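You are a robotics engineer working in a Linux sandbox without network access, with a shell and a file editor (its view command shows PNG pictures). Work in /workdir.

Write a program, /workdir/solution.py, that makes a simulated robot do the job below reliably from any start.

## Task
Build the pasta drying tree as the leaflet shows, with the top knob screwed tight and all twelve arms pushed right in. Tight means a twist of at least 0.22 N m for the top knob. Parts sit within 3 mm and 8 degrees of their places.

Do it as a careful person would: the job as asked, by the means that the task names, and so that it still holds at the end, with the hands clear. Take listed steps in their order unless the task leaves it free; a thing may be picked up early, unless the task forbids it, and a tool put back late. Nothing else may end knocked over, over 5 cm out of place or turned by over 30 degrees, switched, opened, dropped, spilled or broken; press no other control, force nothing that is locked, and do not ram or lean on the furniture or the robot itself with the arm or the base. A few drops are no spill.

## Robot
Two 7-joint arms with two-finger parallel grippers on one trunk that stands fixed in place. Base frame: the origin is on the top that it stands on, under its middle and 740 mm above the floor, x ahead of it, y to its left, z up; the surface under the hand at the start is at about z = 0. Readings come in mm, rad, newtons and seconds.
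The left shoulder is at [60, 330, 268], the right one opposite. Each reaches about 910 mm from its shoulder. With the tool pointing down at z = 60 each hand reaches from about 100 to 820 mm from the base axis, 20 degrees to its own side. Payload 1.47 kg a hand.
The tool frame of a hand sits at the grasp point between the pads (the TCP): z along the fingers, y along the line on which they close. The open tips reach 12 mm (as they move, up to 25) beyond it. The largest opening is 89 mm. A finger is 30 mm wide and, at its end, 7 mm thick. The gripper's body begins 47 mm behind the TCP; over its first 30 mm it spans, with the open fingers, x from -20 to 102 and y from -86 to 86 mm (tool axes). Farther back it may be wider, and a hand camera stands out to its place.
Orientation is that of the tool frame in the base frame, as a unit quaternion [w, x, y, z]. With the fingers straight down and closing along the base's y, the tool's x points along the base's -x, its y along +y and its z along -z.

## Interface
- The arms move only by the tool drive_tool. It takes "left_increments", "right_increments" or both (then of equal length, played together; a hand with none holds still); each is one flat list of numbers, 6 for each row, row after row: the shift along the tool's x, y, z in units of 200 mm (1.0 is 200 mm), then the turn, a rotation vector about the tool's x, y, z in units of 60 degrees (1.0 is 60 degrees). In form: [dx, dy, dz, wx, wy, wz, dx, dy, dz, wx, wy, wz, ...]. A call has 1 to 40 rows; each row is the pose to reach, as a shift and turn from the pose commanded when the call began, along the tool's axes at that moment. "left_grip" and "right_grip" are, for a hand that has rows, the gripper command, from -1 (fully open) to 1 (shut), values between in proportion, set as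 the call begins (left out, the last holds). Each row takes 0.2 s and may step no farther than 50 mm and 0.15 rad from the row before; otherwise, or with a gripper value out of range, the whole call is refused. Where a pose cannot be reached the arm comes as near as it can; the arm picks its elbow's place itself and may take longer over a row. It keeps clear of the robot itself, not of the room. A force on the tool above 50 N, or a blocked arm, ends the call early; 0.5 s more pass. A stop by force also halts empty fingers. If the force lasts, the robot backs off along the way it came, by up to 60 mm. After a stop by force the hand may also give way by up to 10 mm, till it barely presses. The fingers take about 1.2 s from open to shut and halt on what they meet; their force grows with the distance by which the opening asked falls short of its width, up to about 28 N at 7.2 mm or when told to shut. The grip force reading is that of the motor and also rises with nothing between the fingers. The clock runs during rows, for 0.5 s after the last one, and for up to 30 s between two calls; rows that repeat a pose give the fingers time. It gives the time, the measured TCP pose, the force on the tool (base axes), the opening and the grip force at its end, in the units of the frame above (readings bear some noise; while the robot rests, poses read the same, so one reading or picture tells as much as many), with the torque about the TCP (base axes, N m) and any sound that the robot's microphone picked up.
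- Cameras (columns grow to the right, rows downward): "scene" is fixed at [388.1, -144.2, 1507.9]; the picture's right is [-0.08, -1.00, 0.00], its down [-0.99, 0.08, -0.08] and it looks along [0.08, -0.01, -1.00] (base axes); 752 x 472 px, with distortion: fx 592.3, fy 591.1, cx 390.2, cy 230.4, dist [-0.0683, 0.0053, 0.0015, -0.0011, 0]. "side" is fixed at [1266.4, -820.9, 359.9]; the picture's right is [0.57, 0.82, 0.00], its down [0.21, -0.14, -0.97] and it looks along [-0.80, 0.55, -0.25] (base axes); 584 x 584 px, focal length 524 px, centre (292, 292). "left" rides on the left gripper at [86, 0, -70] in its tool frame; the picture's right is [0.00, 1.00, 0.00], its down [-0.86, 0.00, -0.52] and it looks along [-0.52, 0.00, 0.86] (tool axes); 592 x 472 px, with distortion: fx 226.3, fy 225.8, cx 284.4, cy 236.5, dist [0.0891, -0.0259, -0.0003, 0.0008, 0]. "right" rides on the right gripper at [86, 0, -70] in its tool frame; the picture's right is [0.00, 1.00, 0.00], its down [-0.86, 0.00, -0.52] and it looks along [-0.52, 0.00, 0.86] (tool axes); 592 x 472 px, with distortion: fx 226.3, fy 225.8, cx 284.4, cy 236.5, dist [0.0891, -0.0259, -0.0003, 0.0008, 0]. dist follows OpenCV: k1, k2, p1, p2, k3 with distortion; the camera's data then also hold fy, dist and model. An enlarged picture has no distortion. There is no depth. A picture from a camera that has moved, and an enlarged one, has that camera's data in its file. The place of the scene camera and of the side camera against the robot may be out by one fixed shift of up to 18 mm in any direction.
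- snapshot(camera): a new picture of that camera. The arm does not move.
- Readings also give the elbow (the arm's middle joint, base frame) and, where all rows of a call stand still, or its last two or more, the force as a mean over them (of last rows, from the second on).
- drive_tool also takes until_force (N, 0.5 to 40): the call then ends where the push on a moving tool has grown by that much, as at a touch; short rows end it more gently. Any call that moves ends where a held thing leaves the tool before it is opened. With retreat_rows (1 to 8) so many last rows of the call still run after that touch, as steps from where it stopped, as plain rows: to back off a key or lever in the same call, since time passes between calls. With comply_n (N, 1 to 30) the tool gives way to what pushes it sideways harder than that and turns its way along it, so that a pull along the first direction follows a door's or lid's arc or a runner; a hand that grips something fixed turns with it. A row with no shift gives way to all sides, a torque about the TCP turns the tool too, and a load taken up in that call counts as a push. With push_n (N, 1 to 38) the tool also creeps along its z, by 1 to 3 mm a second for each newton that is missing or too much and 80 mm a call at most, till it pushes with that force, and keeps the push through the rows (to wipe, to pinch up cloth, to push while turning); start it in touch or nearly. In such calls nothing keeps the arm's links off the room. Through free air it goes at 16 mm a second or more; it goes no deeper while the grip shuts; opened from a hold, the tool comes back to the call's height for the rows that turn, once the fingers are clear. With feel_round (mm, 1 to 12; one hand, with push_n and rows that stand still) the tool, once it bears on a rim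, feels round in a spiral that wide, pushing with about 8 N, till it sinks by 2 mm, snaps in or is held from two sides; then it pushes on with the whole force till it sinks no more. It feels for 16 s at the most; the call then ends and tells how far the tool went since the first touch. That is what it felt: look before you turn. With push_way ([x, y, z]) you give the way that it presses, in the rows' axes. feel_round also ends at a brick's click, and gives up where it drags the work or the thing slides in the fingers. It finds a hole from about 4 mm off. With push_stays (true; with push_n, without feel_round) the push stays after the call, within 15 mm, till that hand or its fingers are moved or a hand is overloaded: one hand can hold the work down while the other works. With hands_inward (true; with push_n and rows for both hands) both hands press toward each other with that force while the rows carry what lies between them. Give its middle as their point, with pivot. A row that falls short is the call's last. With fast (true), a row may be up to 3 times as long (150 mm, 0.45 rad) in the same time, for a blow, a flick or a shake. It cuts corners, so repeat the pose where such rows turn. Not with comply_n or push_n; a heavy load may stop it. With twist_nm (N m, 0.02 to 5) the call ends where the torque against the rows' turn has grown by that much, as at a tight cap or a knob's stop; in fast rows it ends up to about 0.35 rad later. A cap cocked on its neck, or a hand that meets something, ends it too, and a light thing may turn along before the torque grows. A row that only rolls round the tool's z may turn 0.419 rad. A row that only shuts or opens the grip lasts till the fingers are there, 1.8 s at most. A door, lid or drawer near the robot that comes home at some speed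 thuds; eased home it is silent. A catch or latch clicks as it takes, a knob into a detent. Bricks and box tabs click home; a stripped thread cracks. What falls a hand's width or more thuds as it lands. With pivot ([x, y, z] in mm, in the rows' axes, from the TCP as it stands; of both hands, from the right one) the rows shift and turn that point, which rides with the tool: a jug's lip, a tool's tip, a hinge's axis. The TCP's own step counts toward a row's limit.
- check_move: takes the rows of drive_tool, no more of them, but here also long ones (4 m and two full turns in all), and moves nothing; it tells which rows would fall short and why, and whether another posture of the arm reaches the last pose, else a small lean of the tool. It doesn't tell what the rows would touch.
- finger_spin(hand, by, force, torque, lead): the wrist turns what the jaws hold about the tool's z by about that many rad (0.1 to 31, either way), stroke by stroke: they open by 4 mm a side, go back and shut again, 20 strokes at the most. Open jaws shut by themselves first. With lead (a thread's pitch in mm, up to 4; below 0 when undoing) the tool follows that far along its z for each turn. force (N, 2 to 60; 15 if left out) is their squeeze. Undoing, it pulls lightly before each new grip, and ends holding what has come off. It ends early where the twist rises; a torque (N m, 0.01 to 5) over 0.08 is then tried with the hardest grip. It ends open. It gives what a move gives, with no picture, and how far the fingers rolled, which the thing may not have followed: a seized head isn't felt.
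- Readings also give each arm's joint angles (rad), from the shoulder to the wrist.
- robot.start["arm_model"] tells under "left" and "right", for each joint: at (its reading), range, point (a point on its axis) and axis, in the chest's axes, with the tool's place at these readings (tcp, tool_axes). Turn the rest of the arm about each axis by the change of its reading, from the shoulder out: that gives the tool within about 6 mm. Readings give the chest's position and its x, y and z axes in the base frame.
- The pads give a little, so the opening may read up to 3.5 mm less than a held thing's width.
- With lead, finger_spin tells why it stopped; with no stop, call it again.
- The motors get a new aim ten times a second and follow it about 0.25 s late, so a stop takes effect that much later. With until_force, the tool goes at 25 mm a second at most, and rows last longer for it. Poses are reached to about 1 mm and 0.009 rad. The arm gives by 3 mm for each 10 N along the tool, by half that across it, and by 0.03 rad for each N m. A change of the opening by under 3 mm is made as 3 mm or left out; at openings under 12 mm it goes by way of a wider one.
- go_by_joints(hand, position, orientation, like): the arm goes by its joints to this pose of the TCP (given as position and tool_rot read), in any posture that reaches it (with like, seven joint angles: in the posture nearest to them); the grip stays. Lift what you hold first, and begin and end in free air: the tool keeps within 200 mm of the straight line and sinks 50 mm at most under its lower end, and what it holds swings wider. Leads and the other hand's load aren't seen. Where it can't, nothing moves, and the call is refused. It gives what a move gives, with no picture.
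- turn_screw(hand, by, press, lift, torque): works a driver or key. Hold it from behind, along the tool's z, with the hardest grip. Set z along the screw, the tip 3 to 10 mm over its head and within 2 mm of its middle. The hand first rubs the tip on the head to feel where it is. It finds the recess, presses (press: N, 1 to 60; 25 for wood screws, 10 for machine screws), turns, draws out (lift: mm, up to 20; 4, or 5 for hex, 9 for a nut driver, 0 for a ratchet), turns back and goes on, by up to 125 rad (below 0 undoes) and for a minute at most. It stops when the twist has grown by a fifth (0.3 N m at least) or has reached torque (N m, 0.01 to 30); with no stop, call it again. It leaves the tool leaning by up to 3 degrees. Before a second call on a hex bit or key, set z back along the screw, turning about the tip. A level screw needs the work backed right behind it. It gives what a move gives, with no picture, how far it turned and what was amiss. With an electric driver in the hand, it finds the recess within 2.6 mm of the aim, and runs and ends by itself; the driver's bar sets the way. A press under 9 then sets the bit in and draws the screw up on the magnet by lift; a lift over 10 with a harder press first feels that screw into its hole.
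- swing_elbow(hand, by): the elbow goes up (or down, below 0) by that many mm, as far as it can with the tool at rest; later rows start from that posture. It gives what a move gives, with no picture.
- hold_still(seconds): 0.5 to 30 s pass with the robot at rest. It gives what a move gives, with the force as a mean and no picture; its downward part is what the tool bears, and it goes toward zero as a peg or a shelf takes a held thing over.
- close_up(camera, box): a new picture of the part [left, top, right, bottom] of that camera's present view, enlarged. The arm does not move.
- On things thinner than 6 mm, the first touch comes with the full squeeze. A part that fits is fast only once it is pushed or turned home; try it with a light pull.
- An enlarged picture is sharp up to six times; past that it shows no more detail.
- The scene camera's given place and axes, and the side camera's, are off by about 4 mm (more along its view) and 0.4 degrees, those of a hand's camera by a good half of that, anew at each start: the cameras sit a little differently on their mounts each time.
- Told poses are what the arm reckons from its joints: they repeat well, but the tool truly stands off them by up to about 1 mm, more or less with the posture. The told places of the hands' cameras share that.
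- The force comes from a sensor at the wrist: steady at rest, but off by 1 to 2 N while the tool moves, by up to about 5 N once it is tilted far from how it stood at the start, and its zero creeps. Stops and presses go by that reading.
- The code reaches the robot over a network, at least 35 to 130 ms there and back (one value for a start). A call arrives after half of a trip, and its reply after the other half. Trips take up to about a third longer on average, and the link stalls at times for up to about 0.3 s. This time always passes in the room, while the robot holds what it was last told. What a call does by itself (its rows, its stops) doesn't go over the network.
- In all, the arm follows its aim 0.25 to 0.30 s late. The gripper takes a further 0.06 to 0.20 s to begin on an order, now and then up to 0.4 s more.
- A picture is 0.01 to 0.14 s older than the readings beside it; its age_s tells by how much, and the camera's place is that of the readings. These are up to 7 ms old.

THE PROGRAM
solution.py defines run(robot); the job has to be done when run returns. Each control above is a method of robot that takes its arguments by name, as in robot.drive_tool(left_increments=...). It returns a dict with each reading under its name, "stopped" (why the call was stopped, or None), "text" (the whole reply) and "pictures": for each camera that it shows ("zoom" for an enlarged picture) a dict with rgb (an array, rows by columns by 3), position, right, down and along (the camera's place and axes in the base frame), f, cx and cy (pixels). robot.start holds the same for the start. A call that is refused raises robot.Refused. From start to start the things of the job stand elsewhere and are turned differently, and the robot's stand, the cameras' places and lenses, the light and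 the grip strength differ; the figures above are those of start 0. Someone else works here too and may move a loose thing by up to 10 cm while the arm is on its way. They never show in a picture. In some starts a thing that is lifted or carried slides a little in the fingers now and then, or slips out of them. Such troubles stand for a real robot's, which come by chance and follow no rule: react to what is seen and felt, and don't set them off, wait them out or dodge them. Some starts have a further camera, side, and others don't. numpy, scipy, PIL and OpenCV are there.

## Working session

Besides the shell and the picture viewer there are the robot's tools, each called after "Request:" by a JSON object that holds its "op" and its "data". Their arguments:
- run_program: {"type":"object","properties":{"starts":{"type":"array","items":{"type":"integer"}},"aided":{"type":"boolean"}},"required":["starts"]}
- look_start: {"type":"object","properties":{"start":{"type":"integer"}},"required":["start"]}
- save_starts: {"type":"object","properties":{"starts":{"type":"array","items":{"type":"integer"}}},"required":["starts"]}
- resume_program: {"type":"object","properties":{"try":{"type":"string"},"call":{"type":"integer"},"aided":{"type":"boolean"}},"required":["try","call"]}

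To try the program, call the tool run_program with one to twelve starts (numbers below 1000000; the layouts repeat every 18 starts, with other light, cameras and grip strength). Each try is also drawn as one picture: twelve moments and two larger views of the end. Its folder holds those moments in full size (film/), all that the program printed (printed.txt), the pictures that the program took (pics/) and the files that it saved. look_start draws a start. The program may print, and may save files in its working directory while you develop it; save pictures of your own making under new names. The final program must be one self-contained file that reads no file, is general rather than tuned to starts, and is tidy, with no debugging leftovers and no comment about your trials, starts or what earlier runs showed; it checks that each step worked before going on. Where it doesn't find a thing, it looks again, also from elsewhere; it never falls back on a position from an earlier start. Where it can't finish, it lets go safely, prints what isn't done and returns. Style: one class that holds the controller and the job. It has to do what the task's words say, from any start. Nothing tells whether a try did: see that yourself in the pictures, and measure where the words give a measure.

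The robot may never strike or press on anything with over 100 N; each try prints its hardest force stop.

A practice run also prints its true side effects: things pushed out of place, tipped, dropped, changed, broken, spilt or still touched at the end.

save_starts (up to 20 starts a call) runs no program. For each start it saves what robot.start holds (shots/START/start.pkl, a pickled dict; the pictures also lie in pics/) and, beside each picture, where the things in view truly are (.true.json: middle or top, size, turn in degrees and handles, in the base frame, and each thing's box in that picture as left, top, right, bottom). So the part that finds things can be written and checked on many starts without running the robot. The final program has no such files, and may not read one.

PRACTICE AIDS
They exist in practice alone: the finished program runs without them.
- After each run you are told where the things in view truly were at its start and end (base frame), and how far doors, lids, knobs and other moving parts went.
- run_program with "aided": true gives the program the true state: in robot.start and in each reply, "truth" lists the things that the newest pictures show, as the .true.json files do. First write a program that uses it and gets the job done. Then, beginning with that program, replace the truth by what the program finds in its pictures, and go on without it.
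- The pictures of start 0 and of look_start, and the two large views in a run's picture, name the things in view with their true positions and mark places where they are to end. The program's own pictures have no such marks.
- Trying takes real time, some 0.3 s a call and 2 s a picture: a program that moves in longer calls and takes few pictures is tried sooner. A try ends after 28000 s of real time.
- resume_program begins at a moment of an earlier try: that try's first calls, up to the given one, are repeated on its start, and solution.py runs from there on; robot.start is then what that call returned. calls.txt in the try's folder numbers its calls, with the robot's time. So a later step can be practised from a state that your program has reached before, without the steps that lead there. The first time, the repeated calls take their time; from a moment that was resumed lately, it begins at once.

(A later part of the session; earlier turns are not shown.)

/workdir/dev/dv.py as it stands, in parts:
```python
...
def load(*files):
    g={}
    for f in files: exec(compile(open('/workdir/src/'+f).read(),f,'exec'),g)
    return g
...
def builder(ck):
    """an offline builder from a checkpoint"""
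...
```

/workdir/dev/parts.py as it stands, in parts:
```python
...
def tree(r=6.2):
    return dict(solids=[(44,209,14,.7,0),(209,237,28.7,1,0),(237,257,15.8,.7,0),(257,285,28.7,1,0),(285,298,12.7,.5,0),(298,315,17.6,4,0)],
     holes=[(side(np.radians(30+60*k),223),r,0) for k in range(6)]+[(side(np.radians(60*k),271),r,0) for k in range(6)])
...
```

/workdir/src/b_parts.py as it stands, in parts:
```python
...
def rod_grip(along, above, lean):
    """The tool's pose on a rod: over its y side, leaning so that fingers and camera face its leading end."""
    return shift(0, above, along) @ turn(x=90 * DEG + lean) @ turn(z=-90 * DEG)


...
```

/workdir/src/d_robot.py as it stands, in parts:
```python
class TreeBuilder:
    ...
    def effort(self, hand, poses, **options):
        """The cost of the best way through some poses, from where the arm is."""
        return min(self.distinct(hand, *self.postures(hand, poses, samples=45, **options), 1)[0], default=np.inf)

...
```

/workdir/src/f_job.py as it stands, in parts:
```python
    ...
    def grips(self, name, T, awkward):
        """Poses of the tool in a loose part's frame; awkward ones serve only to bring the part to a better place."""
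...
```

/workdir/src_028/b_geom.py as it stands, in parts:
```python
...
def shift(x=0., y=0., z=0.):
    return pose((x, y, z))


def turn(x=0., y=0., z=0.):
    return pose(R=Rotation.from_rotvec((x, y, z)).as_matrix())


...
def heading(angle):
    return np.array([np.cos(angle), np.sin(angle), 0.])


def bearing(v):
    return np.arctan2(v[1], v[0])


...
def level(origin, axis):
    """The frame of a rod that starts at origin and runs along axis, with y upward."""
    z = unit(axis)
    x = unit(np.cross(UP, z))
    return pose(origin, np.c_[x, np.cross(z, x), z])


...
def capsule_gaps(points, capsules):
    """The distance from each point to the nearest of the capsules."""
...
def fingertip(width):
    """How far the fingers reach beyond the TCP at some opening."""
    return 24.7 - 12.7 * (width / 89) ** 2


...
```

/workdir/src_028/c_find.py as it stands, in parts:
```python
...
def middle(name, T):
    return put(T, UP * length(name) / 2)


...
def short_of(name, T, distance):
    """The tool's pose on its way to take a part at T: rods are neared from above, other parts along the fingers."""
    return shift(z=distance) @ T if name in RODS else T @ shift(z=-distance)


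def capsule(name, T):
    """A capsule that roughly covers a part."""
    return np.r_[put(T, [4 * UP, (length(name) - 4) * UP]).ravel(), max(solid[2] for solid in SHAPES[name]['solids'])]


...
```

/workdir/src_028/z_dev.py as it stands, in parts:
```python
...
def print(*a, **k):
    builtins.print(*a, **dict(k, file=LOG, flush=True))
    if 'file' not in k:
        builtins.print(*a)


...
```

```bash
cd /workdir; ls runs/031_start82/ck*; grep -n -E "choose_arm|Could not|measure|==|take|put_away" runs/031_start82/log.txt | cut -c1-260 | tail -50; sed -n 30,63p src/b_parts.py | head -0; grep -n "def short_of" -A8 src/*.py; grep -n "def envelope" -A12 src/*.py; grep -n "def racked" -A5 src/*.py; grep -n "def capsule(" -A8 src/*.py
```

```text
runs/031_start82/ck0959.pkl
runs/031_start82/ck0962.pkl
runs/031_start82/ck0974.pkl
runs/031_start82/ck1004.pkl
runs/031_start82/ck1020.pkl
runs/031_start82/ck1148.pkl
runs/031_start82/ck1153.pkl
runs/031_start82/ck1170.pkl
runs/031_start82/ck1177.pkl
runs/031_start82/ck1187.pkl
runs/031_start82/ck1194.pkl
runs/031_start82/ck1204.pkl
21:989 1306 take left arm [ 0.16  0.05 -1.29] 11.6
27:Could not push in 6 arms: an arm is missing from its hole
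28:1004 1325 == push in 6 arms cpu 5 real 57 mem 307
33:1011 1334 choose_arm right 5.31 ('right', array([ 556.34, -499.6 ,   22.  ]), False)
34:1016 1341 measure arm [ 554.65 -503.72    6.  ] [145.44   0.  ] [0.12, 0.97] (0.96, 6.6, 0.9) True
35:1016 1341 choose_arm right 11.16 ('right', array([ 613.04, -364.18,    6.  ]), True)
36:1020 1347 measure arm [ 612.5  -365.98    7.31] [124.16  -0.35] [0.02, 0.14, 0.45] (0.45, 7.3, -0.4) True
37:Could not push in 6 arms: the arm is not where it was
38:1020 1347 == push in 6 arms cpu 7 real 83 mem 327
43:1027 1354 choose_arm right -13.04 ('right', array([ 334.86, -391.87,   22.  ]), False)
44:1034 1367 measure arm [ 335.96 -384.93   13.63] [77.35  3.07] [0.3, 0.76, 1.0] (1.0, 13.6, 3.1) True
45:1034 1367 choose_arm right 13.81 ('right', array([ 554.65, -503.72,    6.  ]), True)
46:1040 1374 measure arm [ 554.78 -504.07    6.  ] [145.6   0. ] [0.16, 0.99] (1.0, 5.4, -0.2) True
48:1044 1381 take right arm [-0.84 -0.31 -3.33] 11.6
49:1046 1384 put_away right right arm [161.76  24.14  22.  ]
52:1055 1399 choose_arm right 26.81 ('right', array([161.76,  24.14,  22.  ]), False)
53:1058 1402 measure arm [161.87  24.9   22.  ] [-28.7   0. ] [0.88, 0.66] (0.94, 21.2, 0.3) True
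54:1061 1409 take right arm [ 0.69  0.92 -0.3 ] 11.6
137:1148 1503 == push in 4 arms cpu 14 real 373 mem 327
139:1148 1503 choose_arm left 2.85 ('left', array([494.36,  -4.1 ,  22.  ]), False)
140:1153 1509 measure arm [504.72  -4.87   6.  ] [135.02   0.  ] [0.04, 0.11] (0.12, 10.0, -0.2) False
141:Could not push in 4 arms: the arm is not where it was
142:1153 1509 == push in 4 arms cpu 14 real 378 mem 327
144:1153 1509 choose_arm left 13.35 ('left', array([175.63,  59.79,   6.  ]), True)
145:1157 1514 measure arm [180.32  57.25  21.24] [151.33  -0.2 ] [0.86, 0.58, 0.97] (0.97, 21.2, -0.2) True
146:1157 1514 choose_arm left 1.87 ('left', array([180.32,  57.25,  21.24]), False)
147:1164 1524 measure arm [180.65  56.81  22.  ] [151.46   0.  ] [0.88, 0.62] (0.9, 21.5, -0.7) True
149:1168 1531 take left arm [ 1.51  0.04 -2.01] 11.6
150:1170 1533 choose_arm right inf [(array([ 816., -323.,    4.]), 2.0), (array([ 530., -311.,   22.]), 0.9118062891309087), (array([ 336., -385.,   14.]), 2.0)]
151:Could not push in 4 arms: the right hand did not get an arm
152:1170 1533 == push in 4 arms cpu 15 real 397 mem 327
157:1177 1540 choose_arm right inf [(array([ 525., -310.,    6.]), 0.9162444668540777), (array([ 336., -390.,   22.]), 0.9057891701547872)]
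158:Could not push in 4 arms: the right hand did not get an arm
159:1177 1540 == push in 4 arms cpu 17 real 408 mem 328
164:1182 1545 choose_arm right 8.24 ('right', array([ 814.52, -323.95,   22.  ]), False)
165:1187 1553 measure arm [ 816.09 -322.79    4.07] [132.67   0.3 ] [0.59, 0.78, 0.9] (0.9, 4.1, 0.3) True
166:1187 1553 choose_arm right inf [(array([ 530., -308.,   22.]), 0.8651731216665192), (array([ 816., -323.,    4.]), 2.0)]
167:Could not push in 4 arms: the right hand did not get an arm
168:1187 1553 == push in 4 arms cpu 19 real 424 mem 333
173:1194 1560 choose_arm right inf [(array([ 527., -315.,    6.]), 0.9431413093239869), (array([ 822., -328.,    6.]), 0.7291237053745644), (array([ 337., -397.,   22.]), 0.846657883250383)]
174:Could not push in 4 arms: the right hand did not get an arm
175:1194 1560 == push in 4 arms cpu 21 real 436 mem 333
180:1199 1566 choose_arm right 33.72 ('right', array([ 815.01, -324.44,   22.  ]), False)
181:1204 1574 measure arm [ 816.26 -322.62    4.02] [132.73   0.44] [0.57, 0.77, 0.91] (0.91, 4.0, 0.4) True
182:1204 1574 choose_arm right inf [(array([ 526., -310.,    6.]), 0.8571485945906955), (array([ 328., -394.,    6.]), 0.8149544422906347), (array([ 816., -323.,    4.]), 2.0)]
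183:Could not push in 4 arms: the right hand did not get an arm
184:1204 1574 == push in 4 arms cpu 23 real 451 mem 343
189:1211 1581 choose_arm right inf [(array([ 819., -323.,    6.]), 0.7149506854150313), (array([ 334., -393.,   22.]), 0.7363881746457897)]
190:Could not push in 4 arms: the right hand did not get an arm
191:1211 1581 put_away left left arm [180.65  56.81  22.  ]
src/c_find.py:66:def short_of(name, T, distance):
src/c_find.py-67-    """The tool's pose on its way to take a part at T: rods are neared from above, other parts along the fingers."""
src/c_find.py-68-    return shift(z=distance) @ T if name in RODS else T @ shift(z=-distance)
src/c_find.py-69-
src/c_find.py-70-
src/c_find.py-71-def capsule(name, T):
src/c_find.py-72-    """A capsule that roughly covers a part."""
src/c_find.py-73-    return np.r_[put(T, [4 * UP, (length(name) - 4) * UP]).ravel(), max(solid[2] for solid in SHAPES[name]['solids'])]
src/c_find.py-74-
src/c_find.py:76:def envelope(tree, hubs):
src/c_find.py-77-    """Capsules for the whole trunk and for the circles on which the arms of so many hubs end."""
src/c_find.py-78-    rims = [put(tree, rim(158, False, 12)[0] + z * UP) for z in (223, 271)[:hubs]]
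src/c_find.py-79-    return np.vstack([capsule(name, tree @ SEATS[name]) for name in SEATS]
src/c_find.py-80-                     + [np.c_[ring, np.roll(ring, 1, 0), np.full(12, 8)] for ring in rims])
src/c_find.py-81-
src/c_find.py-82-
src/c_find.py-83-def in_the_way(part, sites):
src/c_find.py-84-    """Tells whether a loose part lies too near to each of some sites for the foot."""
src/c_find.py-85-    return capsule_gaps(sites, capsule(*part[:2])[None] * (1, 1, 0, 1, 1, 0, 1)) < 105
src/c_find.py-86-
src/c_find.py-87-
src/c_find.py-88-def cover(name):
src/c_find.py:61:def racked(T):
src/c_find.py-62-    """Tells whether an arm lies in a rack."""
src/c_find.py-63-    return middle('arm', T)[2] > 19 and abs(T[2, 2]) < 2.5 * DEG
src/c_find.py-64-
src/c_find.py-65-
src/c_find.py-66-def short_of(name, T, distance):
src/c_find.py:71:def capsule(name, T):
src/c_find.py-72-    """A capsule that roughly covers a part."""
src/c_find.py-73-    return np.r_[put(T, [4 * UP, (length(name) - 4) * UP]).ravel(), max(solid[2] for solid in SHAPES[name]['solids'])]
src/c_find.py-74-
src/c_find.py-75-
src/c_find.py-76-def envelope(tree, hubs):
src/c_find.py-77-    """Capsules for the whole trunk and for the circles on which the arms of so many hubs end."""
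src/c_find.py-78-    rims = [put(tree, rim(158, False, 12)[0] + z * UP) for z in (223, 271)[:hubs]]
src/c_find.py-79-    return np.vstack([capsule(name, tree @ SEATS[name]) for name in SEATS]
```

```bash
cd /workdir; export OMP_NUM_THREADS=1; cat > tmp/t40.py <<'E'
import sys; sys.path.insert(0,'dev')
from dv import *
b,G=builder('runs/031_start82/ck1170.pkl')
print('tree',b.tree[:3,3],np.degrees(G.bearing(b.tree[:3,0])),b.arms)
for part in b.loose:
    n,T,c=part
    print(n,G.middle(n,T),np.degrees(G.bearing(T[:3,2])),c,'r',np.linalg.norm((G.middle(n,T)-b.tree[:3,3])[:2]))
    for hand in G.HANDS:
        print(' ',hand,[round(b.effort(hand,[G.short_of(n,T@g,70),T@g],width=24),1) for g in b.grips(n,T,True)], 'notree',[round(b.effort(hand,[G.short_of(n,T@g,70),T@g],width=24,things=np.zeros((0,7))),1) for g in b.grips(n,T,True)])
        for along in (75,110,130):
          out=[]
          for lean in np.radians([0,25,45,60]):
            for flip in (np.eye(4),G.END_FOR_END):
                g=flip@G.rod_grip(along,G.fingertip(12)*np.cos(lean)+12*np.sin(lean)-7,lean)
                out.append(round(b.effort(hand,[G.short_of(n,T@g,70),T@g],width=24),1))
                out.append(round(b.effort(hand,[G.shift(z=25)@T@g@G.shift(z=-45),T@g],width=24),1))
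          print('    ',along,out)
E
python3 tmp/t40.py
```

```text
tree [ 350.94 -279.88    0.  ] 140.5005934220017 {7: True, 1: True, 9: True, 3: True, 5: True, 11: True, 10: True, 4: True}
```

```bash
cd /workdir; export OMP_NUM_THREADS=1; sed -i "s#^print('tree'#b.loose=pickle.load(open('runs/031_start82/ck1177.pkl','rb'))['loose']+pickle.load(open('runs/031_start82/ck1148.pkl','rb'))['loose']\nprint('tree'#" tmp/t40.py; python3 tmp/t40.py
```

```text
tree [ 350.94 -279.88    0.  ] 140.5005934220017 {7: True, 1: True, 9: True, 3: True, 5: True, 11: True, 10: True, 4: True}
arm [175.63  59.79   6.  ] 151.4926562968902 0.9704923478278716 r 382.2418642157379
  left [inf, inf, np.float64(3.8), np.float64(0.6), np.float64(11.9), np.float64(1.1)] notree [inf, inf, np.float64(3.8), np.float64(0.6), np.float64(11.9), np.float64(1.1)]
     75 [inf, inf, inf, inf, np.float64(3.8), np.float64(4.1), np.float64(0.6), np.float64(0.5), np.float64(11.9), np.float64(8.1), np.float64(1.1), np.float64(2.6), inf, inf, np.float64(4.7), inf]
     110 [inf, inf, inf, inf, np.float64(6.2), np.float64(6.3), np.float64(0.5), np.float64(0.6), np.float64(9.6), np.float64(8.0), np.float64(1.6), np.float64(4.0), inf, inf, np.float64(4.9), inf]
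     130 [inf, inf, inf, inf, np.float64(7.1), np.float64(7.0), np.float64(0.6), np.float64(0.6), np.float64(9.1), np.float64(7.6), np.float64(3.3), inf, np.float64(9.0), inf, np.float64(5.0), inf]
  right [np.float64(3.6), np.float64(1.3), np.float64(3.8), np.float64(1.0), np.float64(5.1), np.float64(5.4)] notree [np.float64(3.6), np.float64(1.3), np.float64(3.8), np.float64(1.0), np.float64(5.1), np.float64(2.1)]
     75 [np.float64(3.6), np.float64(3.6), np.float64(1.3), np.float64(1.3), np.float64(3.8), np.float64(3.8), np.float64(1.0), np.float64(1.0), np.float64(5.1), np.float64(6.8), np.float64(5.4), np.float64(5.8), np.float64(9.5), np.float64(11.5), np.float64(11.7), inf]
     110 [np.float64(3.6), np.float64(3.6), np.float64(2.4), np.float64(2.4), np.float64(5.0), np.float64(5.0), np.float64(1.2), np.float64(1.2), np.float64(7.8), np.float64(7.0), np.float64(6.5), np.float64(8.6), np.float64(12.5), np.float64(10.6), inf, inf]
     130 [np.float64(4.4), np.float64(4.4), np.float64(2.0), np.float64(2.0), np.float64(5.8), np.float64(5.8), np.float64(2.4), np.float64(2.3), np.float64(7.5), np.float64(8.2), np.float64(8.3), inf, np.float64(12.4), np.float64(9.1), inf, inf]
arm [ 816.22 -322.58    3.72] 132.71320719336734 2.0 r 467.23511683986777
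  left [inf, inf, inf, inf, inf, inf] notree [inf, inf, inf, inf, inf, inf]
     75 [inf, inf, inf, inf, inf, inf, inf, inf, inf, inf, inf, inf, inf, inf, inf, inf]
     110 [inf, inf, inf, inf, inf, inf, inf, inf, inf, inf, inf, inf, inf, inf, inf, inf]
     130 [inf, inf, inf, inf, inf, inf, inf, inf, inf, inf, inf, inf, inf, inf, inf, inf]
  right [inf, inf, inf, inf, inf, inf] notree [inf, inf, np.float64(4.9), inf, np.float64(5.0), inf]
     75 [inf, inf, inf, inf, inf, inf, inf, inf, inf, inf, inf, inf, inf, inf, inf, inf]
     110 [inf, inf, inf, inf, np.float64(8.1), np.float64(8.0), inf, inf, np.float64(6.1), np.float64(5.9), inf, inf, np.float64(8.9), np.float64(9.0), inf, inf]
     130 [inf, inf, inf, inf, np.float64(5.4), np.float64(5.3), inf, inf, np.float64(5.3), np.float64(5.4), inf, inf, np.float64(8.8), np.float64(8.9), inf, inf]
arm [ 529.83 -311.17   22.  ] 16.163674955243323 0.9118062891309087 r 181.60210915589522
  left [inf, inf, inf, inf, inf, inf] notree [inf, inf, inf, inf, inf, inf]
     75 [inf, inf, inf, inf, inf, inf, inf, inf, inf, inf, inf, inf, inf, inf, inf, inf]
     110 [inf, inf, inf, inf, inf, inf, inf, inf, inf, inf, inf, inf, inf, inf, inf, inf]
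     130 [inf, inf, inf, inf, inf, inf, inf, inf, inf, inf, inf, inf, inf, inf, inf, inf]
  right [inf, inf, inf, inf, inf, inf] notree [np.float64(3.4), np.float64(1.5), np.float64(4.2), np.float64(1.4), np.float64(5.8), np.float64(1.6)]
     75 [inf, inf, inf, inf, inf, inf, inf, inf, inf, inf, inf, inf, inf, inf, inf, inf]
     110 [inf, inf, inf, inf, inf, inf, inf, inf, inf, inf, inf, inf, inf, inf, inf, inf]
     130 [inf, inf, inf, inf, inf, np.float64(7.1), inf, inf, inf, inf, inf, inf, inf, inf, inf, inf]
arm [494.36  -4.1   22.  ] 132.50505936909803 0.7273336436192264 r 310.8411123554757
  left [np.float64(3.2), np.float64(4.3), np.float64(1.6), np.float64(4.9), np.float64(1.7), inf] notree [np.float64(3.2), np.float64(4.3), np.float64(1.6), np.float64(4.9), np.float64(1.7), inf]
     75 [np.float64(2.9), np.float64(2.9), np.float64(4.0), np.float64(4.0), np.float64(1.5), np.float64(1.5), np.float64(4.9), np.float64(5.5), np.float64(1.7), np.float64(1.8), inf, inf, np.float64(3.6), np.float64(5.3), inf, inf]
     110 [np.float64(2.7), np.float64(2.7), np.float64(4.7), np.float64(4.7), np.float64(1.4), np.float64(1.4), np.float64(7.5), np.float64(13.6), np.float64(1.5), np.float64(1.6), inf, inf, np.float64(3.6), np.float64(5.2), inf, inf]
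     130 [np.float64(2.5), np.float64(2.5), np.float64(5.1), np.float64(5.1), np.float64(1.3), np.float64(1.2), inf, inf, np.float64(1.5), np.float64(1.6), inf, inf, np.float64(3.6), np.float64(5.3), inf, inf]
  right [np.float64(3.7), np.float64(2.2), np.float64(3.6), np.float64(4.9), np.float64(4.3), np.float64(2.7)] notree [np.float64(3.0), np.float64(1.5), np.float64(3.6), np.float64(1.7), np.float64(4.3), np.float64(2.2)]
     75 [np.float64(3.6), np.float64(3.6), np.float64(2.1), np.float64(2.1), np.float64(3.6), np.float64(3.6), np.float64(4.7), np.float64(4.6), np.float64(4.3), np.float64(4.3), np.float64(2.6), np.float64(2.5), np.float64(5.6), np.float64(5.7), np.float64(3.4), np.float64(3.4)]
     110 [np.float64(3.8), np.float64(3.8), np.float64(2.6), np.float64(2.6), np.float64(3.6), np.float64(3.7), np.float64(2.5), np.float64(2.5), np.float64(4.3), np.float64(4.4), np.float64(2.3), np.float64(2.3), np.float64(5.7), np.float64(5.7), np.float64(3.7), np.float64(4.1)]
     130 [np.float64(3.6), np.float64(3.6), np.float64(2.5), np.float64(2.5), np.float64(3.7), np.float64(3.7), np.float64(1.9), np.float64(2.0), np.float64(4.4), np.float64(4.4), np.float64(2.4), np.float64(2.3), np.float64(5.7), np.float64(5.8), np.float64(4.7), np.float64(5.7)]
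arm [ 335.96 -384.93   13.63] 77.34985412212748 2.0 r 106.11121591294952
  left [inf, inf, inf, inf, inf, inf] notree [inf, inf, np.float64(3.8), inf, np.float64(3.1), inf]
     75 [inf, inf, inf, inf, inf, inf, inf, inf, inf, inf, inf, inf, inf, inf, inf, inf]
     110 [inf, inf, inf, inf, inf, inf, inf, inf, inf, inf, inf, inf, inf, inf, inf, inf]
     130 [inf, inf, inf, inf, inf, inf, inf, inf, inf, inf, inf, inf, inf, inf, inf, inf]
  right [inf, inf, inf, inf, inf, inf] notree [np.float64(3.3), np.float64(2.0), np.float64(2.9), np.float64(1.8), np.float64(3.9), inf]
     75 [inf, inf, inf, inf, inf, inf, inf, inf, inf, inf, inf, inf, inf, inf, inf, inf]
     110 [inf, inf, inf, inf, inf, inf, inf, inf, inf, inf, inf, inf, inf, inf, inf, inf]
     130 [inf, inf, inf, inf, inf, inf, inf, inf, inf, inf, inf, inf, inf, inf, inf, inf]
```

```bash
cd /workdir; for s in 028_start80 028_start82 028_start87 028_start76 027_start70; do echo "=== $s"; grep -B7 -E "is not in the .* hand as it" runs/$s/log.txt | grep -v -E "^[0-9]+ [0-9]+     " | cut -c1-230; done
```

```text
=== 028_start80
350 581 take left arm [ 0.45 -0.22 -0.78] 12.0
352 583 choose_arm right 0.88 ('right', array([ 616.17, -420.87,   22.  ]), False)
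357 589 measure arm [ 615.77 -421.83   22.  ] [137.35   0.  ] [0.91, 0.6] (0.92, 21.8, -0.4) True
359 593   ! drive_tool stopped in row 13 (right hand): the force on the tool changed by as much as was asked
361 596 take right arm [ 1.66 -0.34 -1.81] 12.0
363 598 face 1 1.99
369 608   ! go_by_joints heard: thud | stopped (right hand): the held thing left the tool
Could not push in 12 arms: the arm is not in the right hand as it should be
=== 028_start82
388 582   ! drive_tool stopped in row 14 (left hand): the force on the tool changed by as much as was asked
390 584 take left arm [ 0.6   0.22 -2.43] 12.0
392 587 choose_arm right 0.93 ('right', array([ 621.97, -386.52,   22.  ]), False)
399 596 measure arm [ 620.63 -386.48   20.49] [129.87   0.95] [0.77, 0.66, 0.98] (0.98, 20.5, 1.0) True
402 602 take right arm [ 1.09 -0.75 -1.33] 11.6
404 605 face 3 1.83
408 611   ! go_by_joints stopped (right hand): the held thing left the tool
Could not push in 10 arms: the arm is not in the right hand as it should be
408 611 == push in 10 arms cpu 26 real 797 mem 330
408 611 pair 3 -68 1.22
408 611 choose_arm right 0.85 ('right', array([ 649.34, -363.09,   22.  ]), False)
411 615 measure arm [ 647.46 -363.6    19.98] [129.99   1.4 ] [0.82, 0.66, 0.97] (0.97, 20.0, 1.4) True
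414 622 take right arm [ 1.35 -0.64 -1.64] 11.6
416 624 face 3 1.6
421 632   ! go_by_joints heard: thud | stopped (right hand): the held thing left the tool
Could not push in 10 arms: the arm is not in the right hand as it should be
--
433 649 measure arm [ 441.49 -482.32    6.  ] [44.9  0. ] [0.44, 0.98] (1.0, 5.7, -1.1) True
433 649 choose_arm right -0.7 ('right', array([ 600.03, -420.89,   22.  ]), False)
436 652 measure arm [ 599.14 -419.61   20.78] [129.75   0.87] [0.86, 0.59, 0.96] (0.96, 20.8, 0.9) True
438 656   ! drive_tool stopped in row 14 (right hand): the force on the tool changed by as much as was asked
440 659 take right arm [ 1.87 -0.12 -3.25] 11.6
442 661 face 3 1.89
445 665   ! go_by_joints stopped (right hand): the held thing left the tool
Could not push in 10 arms: the arm is not in the right hand as it should be
=== 028_start87
1541 2100   ! drive_tool hardest press of base, trunk or arm so far: 142 N
1541 2100 face 4 0.61
1542 2103   ! go_by_joints hardest press of base, trunk or arm so far: 142 N
1543 2105   ! go_by_joints hardest press of base, trunk or arm so far: 142 N
1543 2105 no route right [-0.79 -0.09  0.19  1.82  0.45  1.71 -2.16] True
1544 2114   ! go_by_joints hardest press of base, trunk or arm so far: 142 N
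1545 2116   ! go_by_joints heard: thud | hardest press of base, trunk or arm so far: 142 N | stopped (right hand): the held thing left the tool
Could not push in 2 arms: the arm is not in the right hand as it should be
=== 028_start76
163 244 seat spacer -56.68 0.32 [-0.7  0.   4.6]
165 248 == fit the walnut cpu 25 real 300 mem 329
165 248   takes walnut False {'left': inf, 'right': 0.06916418594494175} [('left', inf), ('right', 2.6)]
165 248   takes walnut True None [('left', 4.5), ('right', 2.5)]
165 248   takes walnut False {'left': inf, 'right': 0.06916418594494175} [('left', inf), ('right', 2.6)]
169 253 measure walnut [ 609.07 -210.41   14.  ] [27.41  0.  ] [0.79] False True
172 259 take right walnut [ 0.17  0.72 -0.8 ] 57.2
Could not fit the walnut: the walnut is not in the right hand as it should be
=== 027_start70
235 348 seat wand -25.91 0.09 [0.8 0.3 0.7]
240 354 stands wand [3.69 4.09 0.46] [ 0.08 -0.31 -0.  ] [0.89]
240 354 == fit the cherry cpu 100 real 616
240 354 fetch cherry [('right', 3.1)]
244 358 measure cherry [ 535.3  -236.42   14.  ] [1.22 0.  ] [0.96] False True
247 364 take right cherry [ 0.2  -0.25  0.3 ] 58.1
249 367   ! drive_tool stopped in row 3 (right hand): the held thing left the tool
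Could not fit the cherry: the cherry is not in the right hand as it should be
```

```bash
cd /workdir; export OMP_NUM_THREADS=1 OPENBLAS_NUM_THREADS=1; cat > tmp/t41.py <<'E'
import sys; sys.path.insert(0,'dev')
from dv import *
from itertools import product
s=sys.argv[1]
cks=sorted(glob.glob(f'runs/028_start{s}/ck*.pkl'))
seen={}
for f in cks:
    D=pickle.load(open(f,'rb'))
    if D['tight'] and len(D['arms'])%2==0: seen.setdefault(len(D['arms']),f)
rng=np.random.default_rng(int(s))
for k in (2,6,8,10):
    if k not in seen: continue
    b,G=builder(seen[k]); b.log=lambda *a:None; b.held=dict.fromkeys(G.HANDS)
    res=[]
    while len(res)<16:
        r=rng.uniform(90,250); a=rng.uniform(0,6.3); u=G.heading(rng.uniform(0,6.3)); c=b.tree[:3,3]+r*G.heading(a)+6*G.UP
        T=G.level(c-75*u,u)
        if G.capsule_gaps(b.tree[None,:3,3],G.capsule('arm',T)[None])[0]<85: continue
        def best(leans,alongs,yaws,back,width=24):
            m=np.inf
            for hand,lean,al,yaw,flip in product(G.HANDS,np.radians(leans),alongs,np.radians(yaws),(np.eye(4),G.END_FOR_END)):
                g=T@flip@G.shift(z=al)@G.turn(y=yaw)@G.rod_grip(0,G.fingertip(12)*np.cos(lean)+12*np.sin(lean)-7,lean)
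                m=min(m,b.effort(hand,[G.shift(z=25)@g@G.shift(z=-45) if back else G.shift(z=70)@g,g],width=width))
                if m<12: break
            return m
        s0=best((0,25,45),(75,),(0,),0)
        s1=s0 if s0<12 else best((0,25,45,58),(75,130,20),(0,),1)
        s2=s1 if s1<12 else best((0,25,45,58),(75,130,20),(-30,30),1,44)
        s3=s2 if s2<12 else best((25,45,58),(130,20),(-60,60,90),1,44)
        res.append((r,s0,s1,s2,s3))
    res=np.array(res); print(s,k,b.tree[:2,3].round(),(res[:,1:]<25).mean(0),'fails r',res[res[:,3]>25,0].round(),flush=True)
E
time (echo 72 75 76 78 80 83 85 86 | tr ' ' '\n' | xargs -P2 -n1 python3 tmp/t41.py)
```

```text
72 2 [ 405. -215.] [0.94 1.   1.   1.  ] fails r []
75 2 [ 367. -272.] [0.81 1.   1.   1.  ] fails r []
72 6 [ 405. -215.] [0.5  0.94 1.   1.  ] fails r []
75 6 [ 369. -273.] [0.69 0.81 0.81 1.  ] fails r [183. 178. 200.]
72 8 [ 405. -215.] [0.69 1.   1.   1.  ] fails r []
78 2 [ 360. -200.] [0.88 1.   1.   1.  ] fails r []
76 2 [ 421. -262.] [0.81 1.   1.   1.  ] fails r []
78 6 [ 360. -199.] [0.62 0.94 1.   1.  ] fails r []
76 6 [ 422. -263.] [0.62 1.   1.   1.  ] fails r []
78 8 [ 360. -199.] [0.81 1.   1.   1.  ] fails r []
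76 8 [ 422. -263.] [0.81 1.   1.   1.  ] fails r []
78 10 [ 361. -199.] [0.69 0.94 0.94 1.  ] fails r [230.]
76 10 [ 423. -263.] [0.75 0.88 1.   1.  ] fails r []
80 2 [ 392. -229.] [0.88 1.   1.   1.  ] fails r []
80 6 [ 391. -230.] [0.44 0.94 1.   1.  ] fails r []
83 2 [ 388. -346.] [0.81 0.88 0.94 0.94] fails r [206.]
80 8 [ 391. -230.] [0.5  0.94 0.94 1.  ] fails r [243.]
80 10 [ 393. -229.] [0.75 1.   1.   1.  ] fails r []
83 6 [ 388. -346.] [0.38 0.81 0.88 0.88] fails r [206. 220.]
85 2 [ 393. -214.] [0.81 1.   1.   1.  ] fails r []
83 8 [ 388. -346.] [0.56 0.94 1.   1.  ] fails r []
85 6 [ 393. -215.] [0.62 0.94 1.   1.  ] fails r []
85 8 [ 393. -215.] [0.31 0.94 1.   1.  ] fails r []
83 10 [ 388. -345.] [0.38 0.69 0.81 0.94] fails r [164. 191. 207.]
85 10 [ 393. -215.] [0.62 1.   1.   1.  ] fails r []
86 2 [ 377. -290.] [0.69 0.88 0.88 0.88] fails r [235. 246.]
86 6 [ 377. -290.] [0.25 0.56 0.56 0.69] fails r [172. 247. 183. 217. 223. 176. 248.]
86 8 [ 377. -290.] [0.38 0.62 0.81 0.94] fails r [142. 205. 154.]
86 10 [ 378. -290.] [0.62 0.81 0.81 0.88] fails r [173. 193. 232.]
real	0m32.932s
user	0m49.441s
sys	0m2.759s
```

```bash
cd /workdir; cat tmp/ed.py; sed -n 1,100p src/c_find.py
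```

```text
def sub(f,a,b):
    f='/workdir/src/'+f.replace('.py','')+'.py'; s=open(f).read(); assert s.count(a)==1,(f,s.count(a),a); open(f,'w').write(s.replace(a,b))
def method(f,name,new):
    """replaces a def (method or function) by new text"""
    import re
    f='/workdir/src/'+f.replace('.py','')+'.py'; s=open(f).read()
    m=re.search(r'^( *)def '+name+r'\(',s,re.M); assert m,name
    e=re.compile(r'\n\n+(?='+(' {0,%d}'%len(m[1]))+r'\S)').search(s,m.end())
    end=e.start()+1 if e else len(s)
    new=new.strip('\n')
    if new: s=s[:m.start()]+new+'\n'+s[end:]
    else: s=s[:m.start()-1]+s[end:]
    open(f,'w').write(s)


def tint(picture, points):
    """Lightness, redness and blueness at some points, as logarithms."""
    red, green, blue = np.moveaxis(sample(picture['log'], pixels(picture, points)), -1, 0)
    return np.stack([green, red - green, blue - green], -1)


def top_view(picture, middle, radius, height):
    """The tints of a level square in cells of 2 mm, which cells are seen well, and the cells' places."""
    span = np.arange(-radius, radius, 2.)
    places = np.stack([*np.meshgrid(middle[0] + span, middle[1] + span, indexing='ij'), np.full((len(span),) * 2, height)], -1)
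    coarse = places[2::4, 2::4]
    seen = in_sight(picture, coarse) & (unit(coarse - picture['eye'][:3, 3])[..., 2] < -.62)
    return tint(picture, places), cv2.resize(np.uint8(seen), (len(span),) * 2, interpolation=cv2.INTER_NEAREST) > 0, places


def peaks(score, least, apart):
    """The highest local maxima of an array, highest first."""
    tops = np.argwhere((score > least) & (score == ndimage.maximum_filter(score, apart)))
    return sorted(map(tuple, tops), key=lambda index: -score[index])[:24]


def spot_rods(feature, seen, width, length, beside):
    """Cells and headings of the bars that stand out to both sides all along their length."""
    size, side = feature.shape[::-1], round(beside / 2)
    best, headings = np.zeros(feature.shape), np.zeros(feature.shape)
    for degrees in range(0, 180, 4):
        M = cv2.getRotationMatrix2D((size[0] / 2, size[1] / 2), 90 - degrees, 1)
        turned = cv2.warpAffine(np.float32(np.dstack([feature, seen])), M, size)
        inner, outer = (cv2.blur(turned[..., 0], (7, n)) for n in (int(width / 8) * 2 + 1, 1))
        ridge = inner - np.maximum(np.roll(outer, side, 0), np.roll(outer, -side, 0))
        score = cv2.blur(np.tanh(1.5 * ridge) * turned[..., 1], (int(length / 4) * 2 + 1, 1))
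        score = cv2.warpAffine(score, M, size, flags=cv2.WARP_INVERSE_MAP | cv2.INTER_LINEAR)
        headings[score > best] = degrees * DEG
        best = np.maximum(best, score)
    return [(cell, headings[cell]) for cell in peaks(ndimage.gaussian_filter(best, .7), .4, 9)]


def spot_discs(feature, seen, radii):
    """Cells in the middle of the discs that stand out nearly all round."""
    smooth = cv2.GaussianBlur(feature, (0, 0), .7 + radii[0] / 16)
    inner, outer = (np.array([np.roll(smooth, np.rint(heading(k * 30 * DEG)[:2] * r / 2).astype(int), (0, 1))
                              for k in range(12)]) for r in radii)
    return [(cell, 0.) for cell in peaks(np.sort(inner - outer, 0)[1:7].mean(0) * seen, .4, int(radii[1]))]


def bulk(name):
    """The two ends and the radius of a part's largest piece."""
    return max(SHAPES[name]['solids'], key=lambda solid: (solid[1] - solid[0]) * solid[2] ** 2)[:3]


def length(name):
    return SHAPES[name]['solids'][-1][1]


def middle(name, T):
    return put(T, UP * length(name) / 2)


def racked(T):
    """Tells whether an arm lies in a rack."""
    return middle('arm', T)[2] > 19 and abs(T[2, 2]) < 2.5 * DEG


def short_of(name, T, distance):
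    """The tool's pose on its way to take a part at T: rods are neared from above, other parts along the fingers."""
    return shift(z=distance) @ T if name in RODS else T @ shift(z=-distance)


def capsule(name, T):
    """A capsule that roughly covers a part."""
    return np.r_[put(T, [4 * UP, (length(name) - 4) * UP]).ravel(), max(solid[2] for solid in SHAPES[name]['solids'])]


def envelope(tree, hubs):
    """Capsules for the whole trunk and for the circles on which the arms of so many hubs end."""
    rims = [put(tree, rim(158, False, 12)[0] + z * UP) for z in (223, 271)[:hubs]]
    return np.vstack([capsule(name, tree @ SEATS[name]) for name in SEATS]
                     + [np.c_[ring, np.roll(ring, 1, 0), np.full(12, 8)] for ring in rims])


def in_the_way(part, sites):
    """Tells whether a loose part lies too near to each of some sites for the foot."""
    return capsule_gaps(sites, capsule(*part[:2])[None] * (1, 1, 0, 1, 1, 0, 1)) < 105


def cover(name):
    """Balls that cover a part, as rows of centre and radius."""
    if name == 'foot':
        return np.c_[rim(70, False, 18)[0] + 9 * UP, np.full(18, 17)]
    return np.array([(0, 0, z, radius + 2) for low, high, radius, _, _ in SHAPES[name]['solids']
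                     for z in np.linspace(low, high, int((high - low) / max(radius, 10)) + 3)[1:-1]])


def lying(name, T, x):
    """Moves a part on the table: across and along, about the vertical and, where x goes on, by height and pitch."""
    x, half = np.r_[x, 0, 0], shift(z=length(name) / 2)
    about = turn(y=x[2]) @ turn(x=x[4]) if name in RODS else turn(z=x[2])
    return shift(*(x[0] * T[:3, 0] + x[1] * np.cross(T[:3, 0], UP) + x[3] * UP)) @ T @ half @ about @ inv(half)
```

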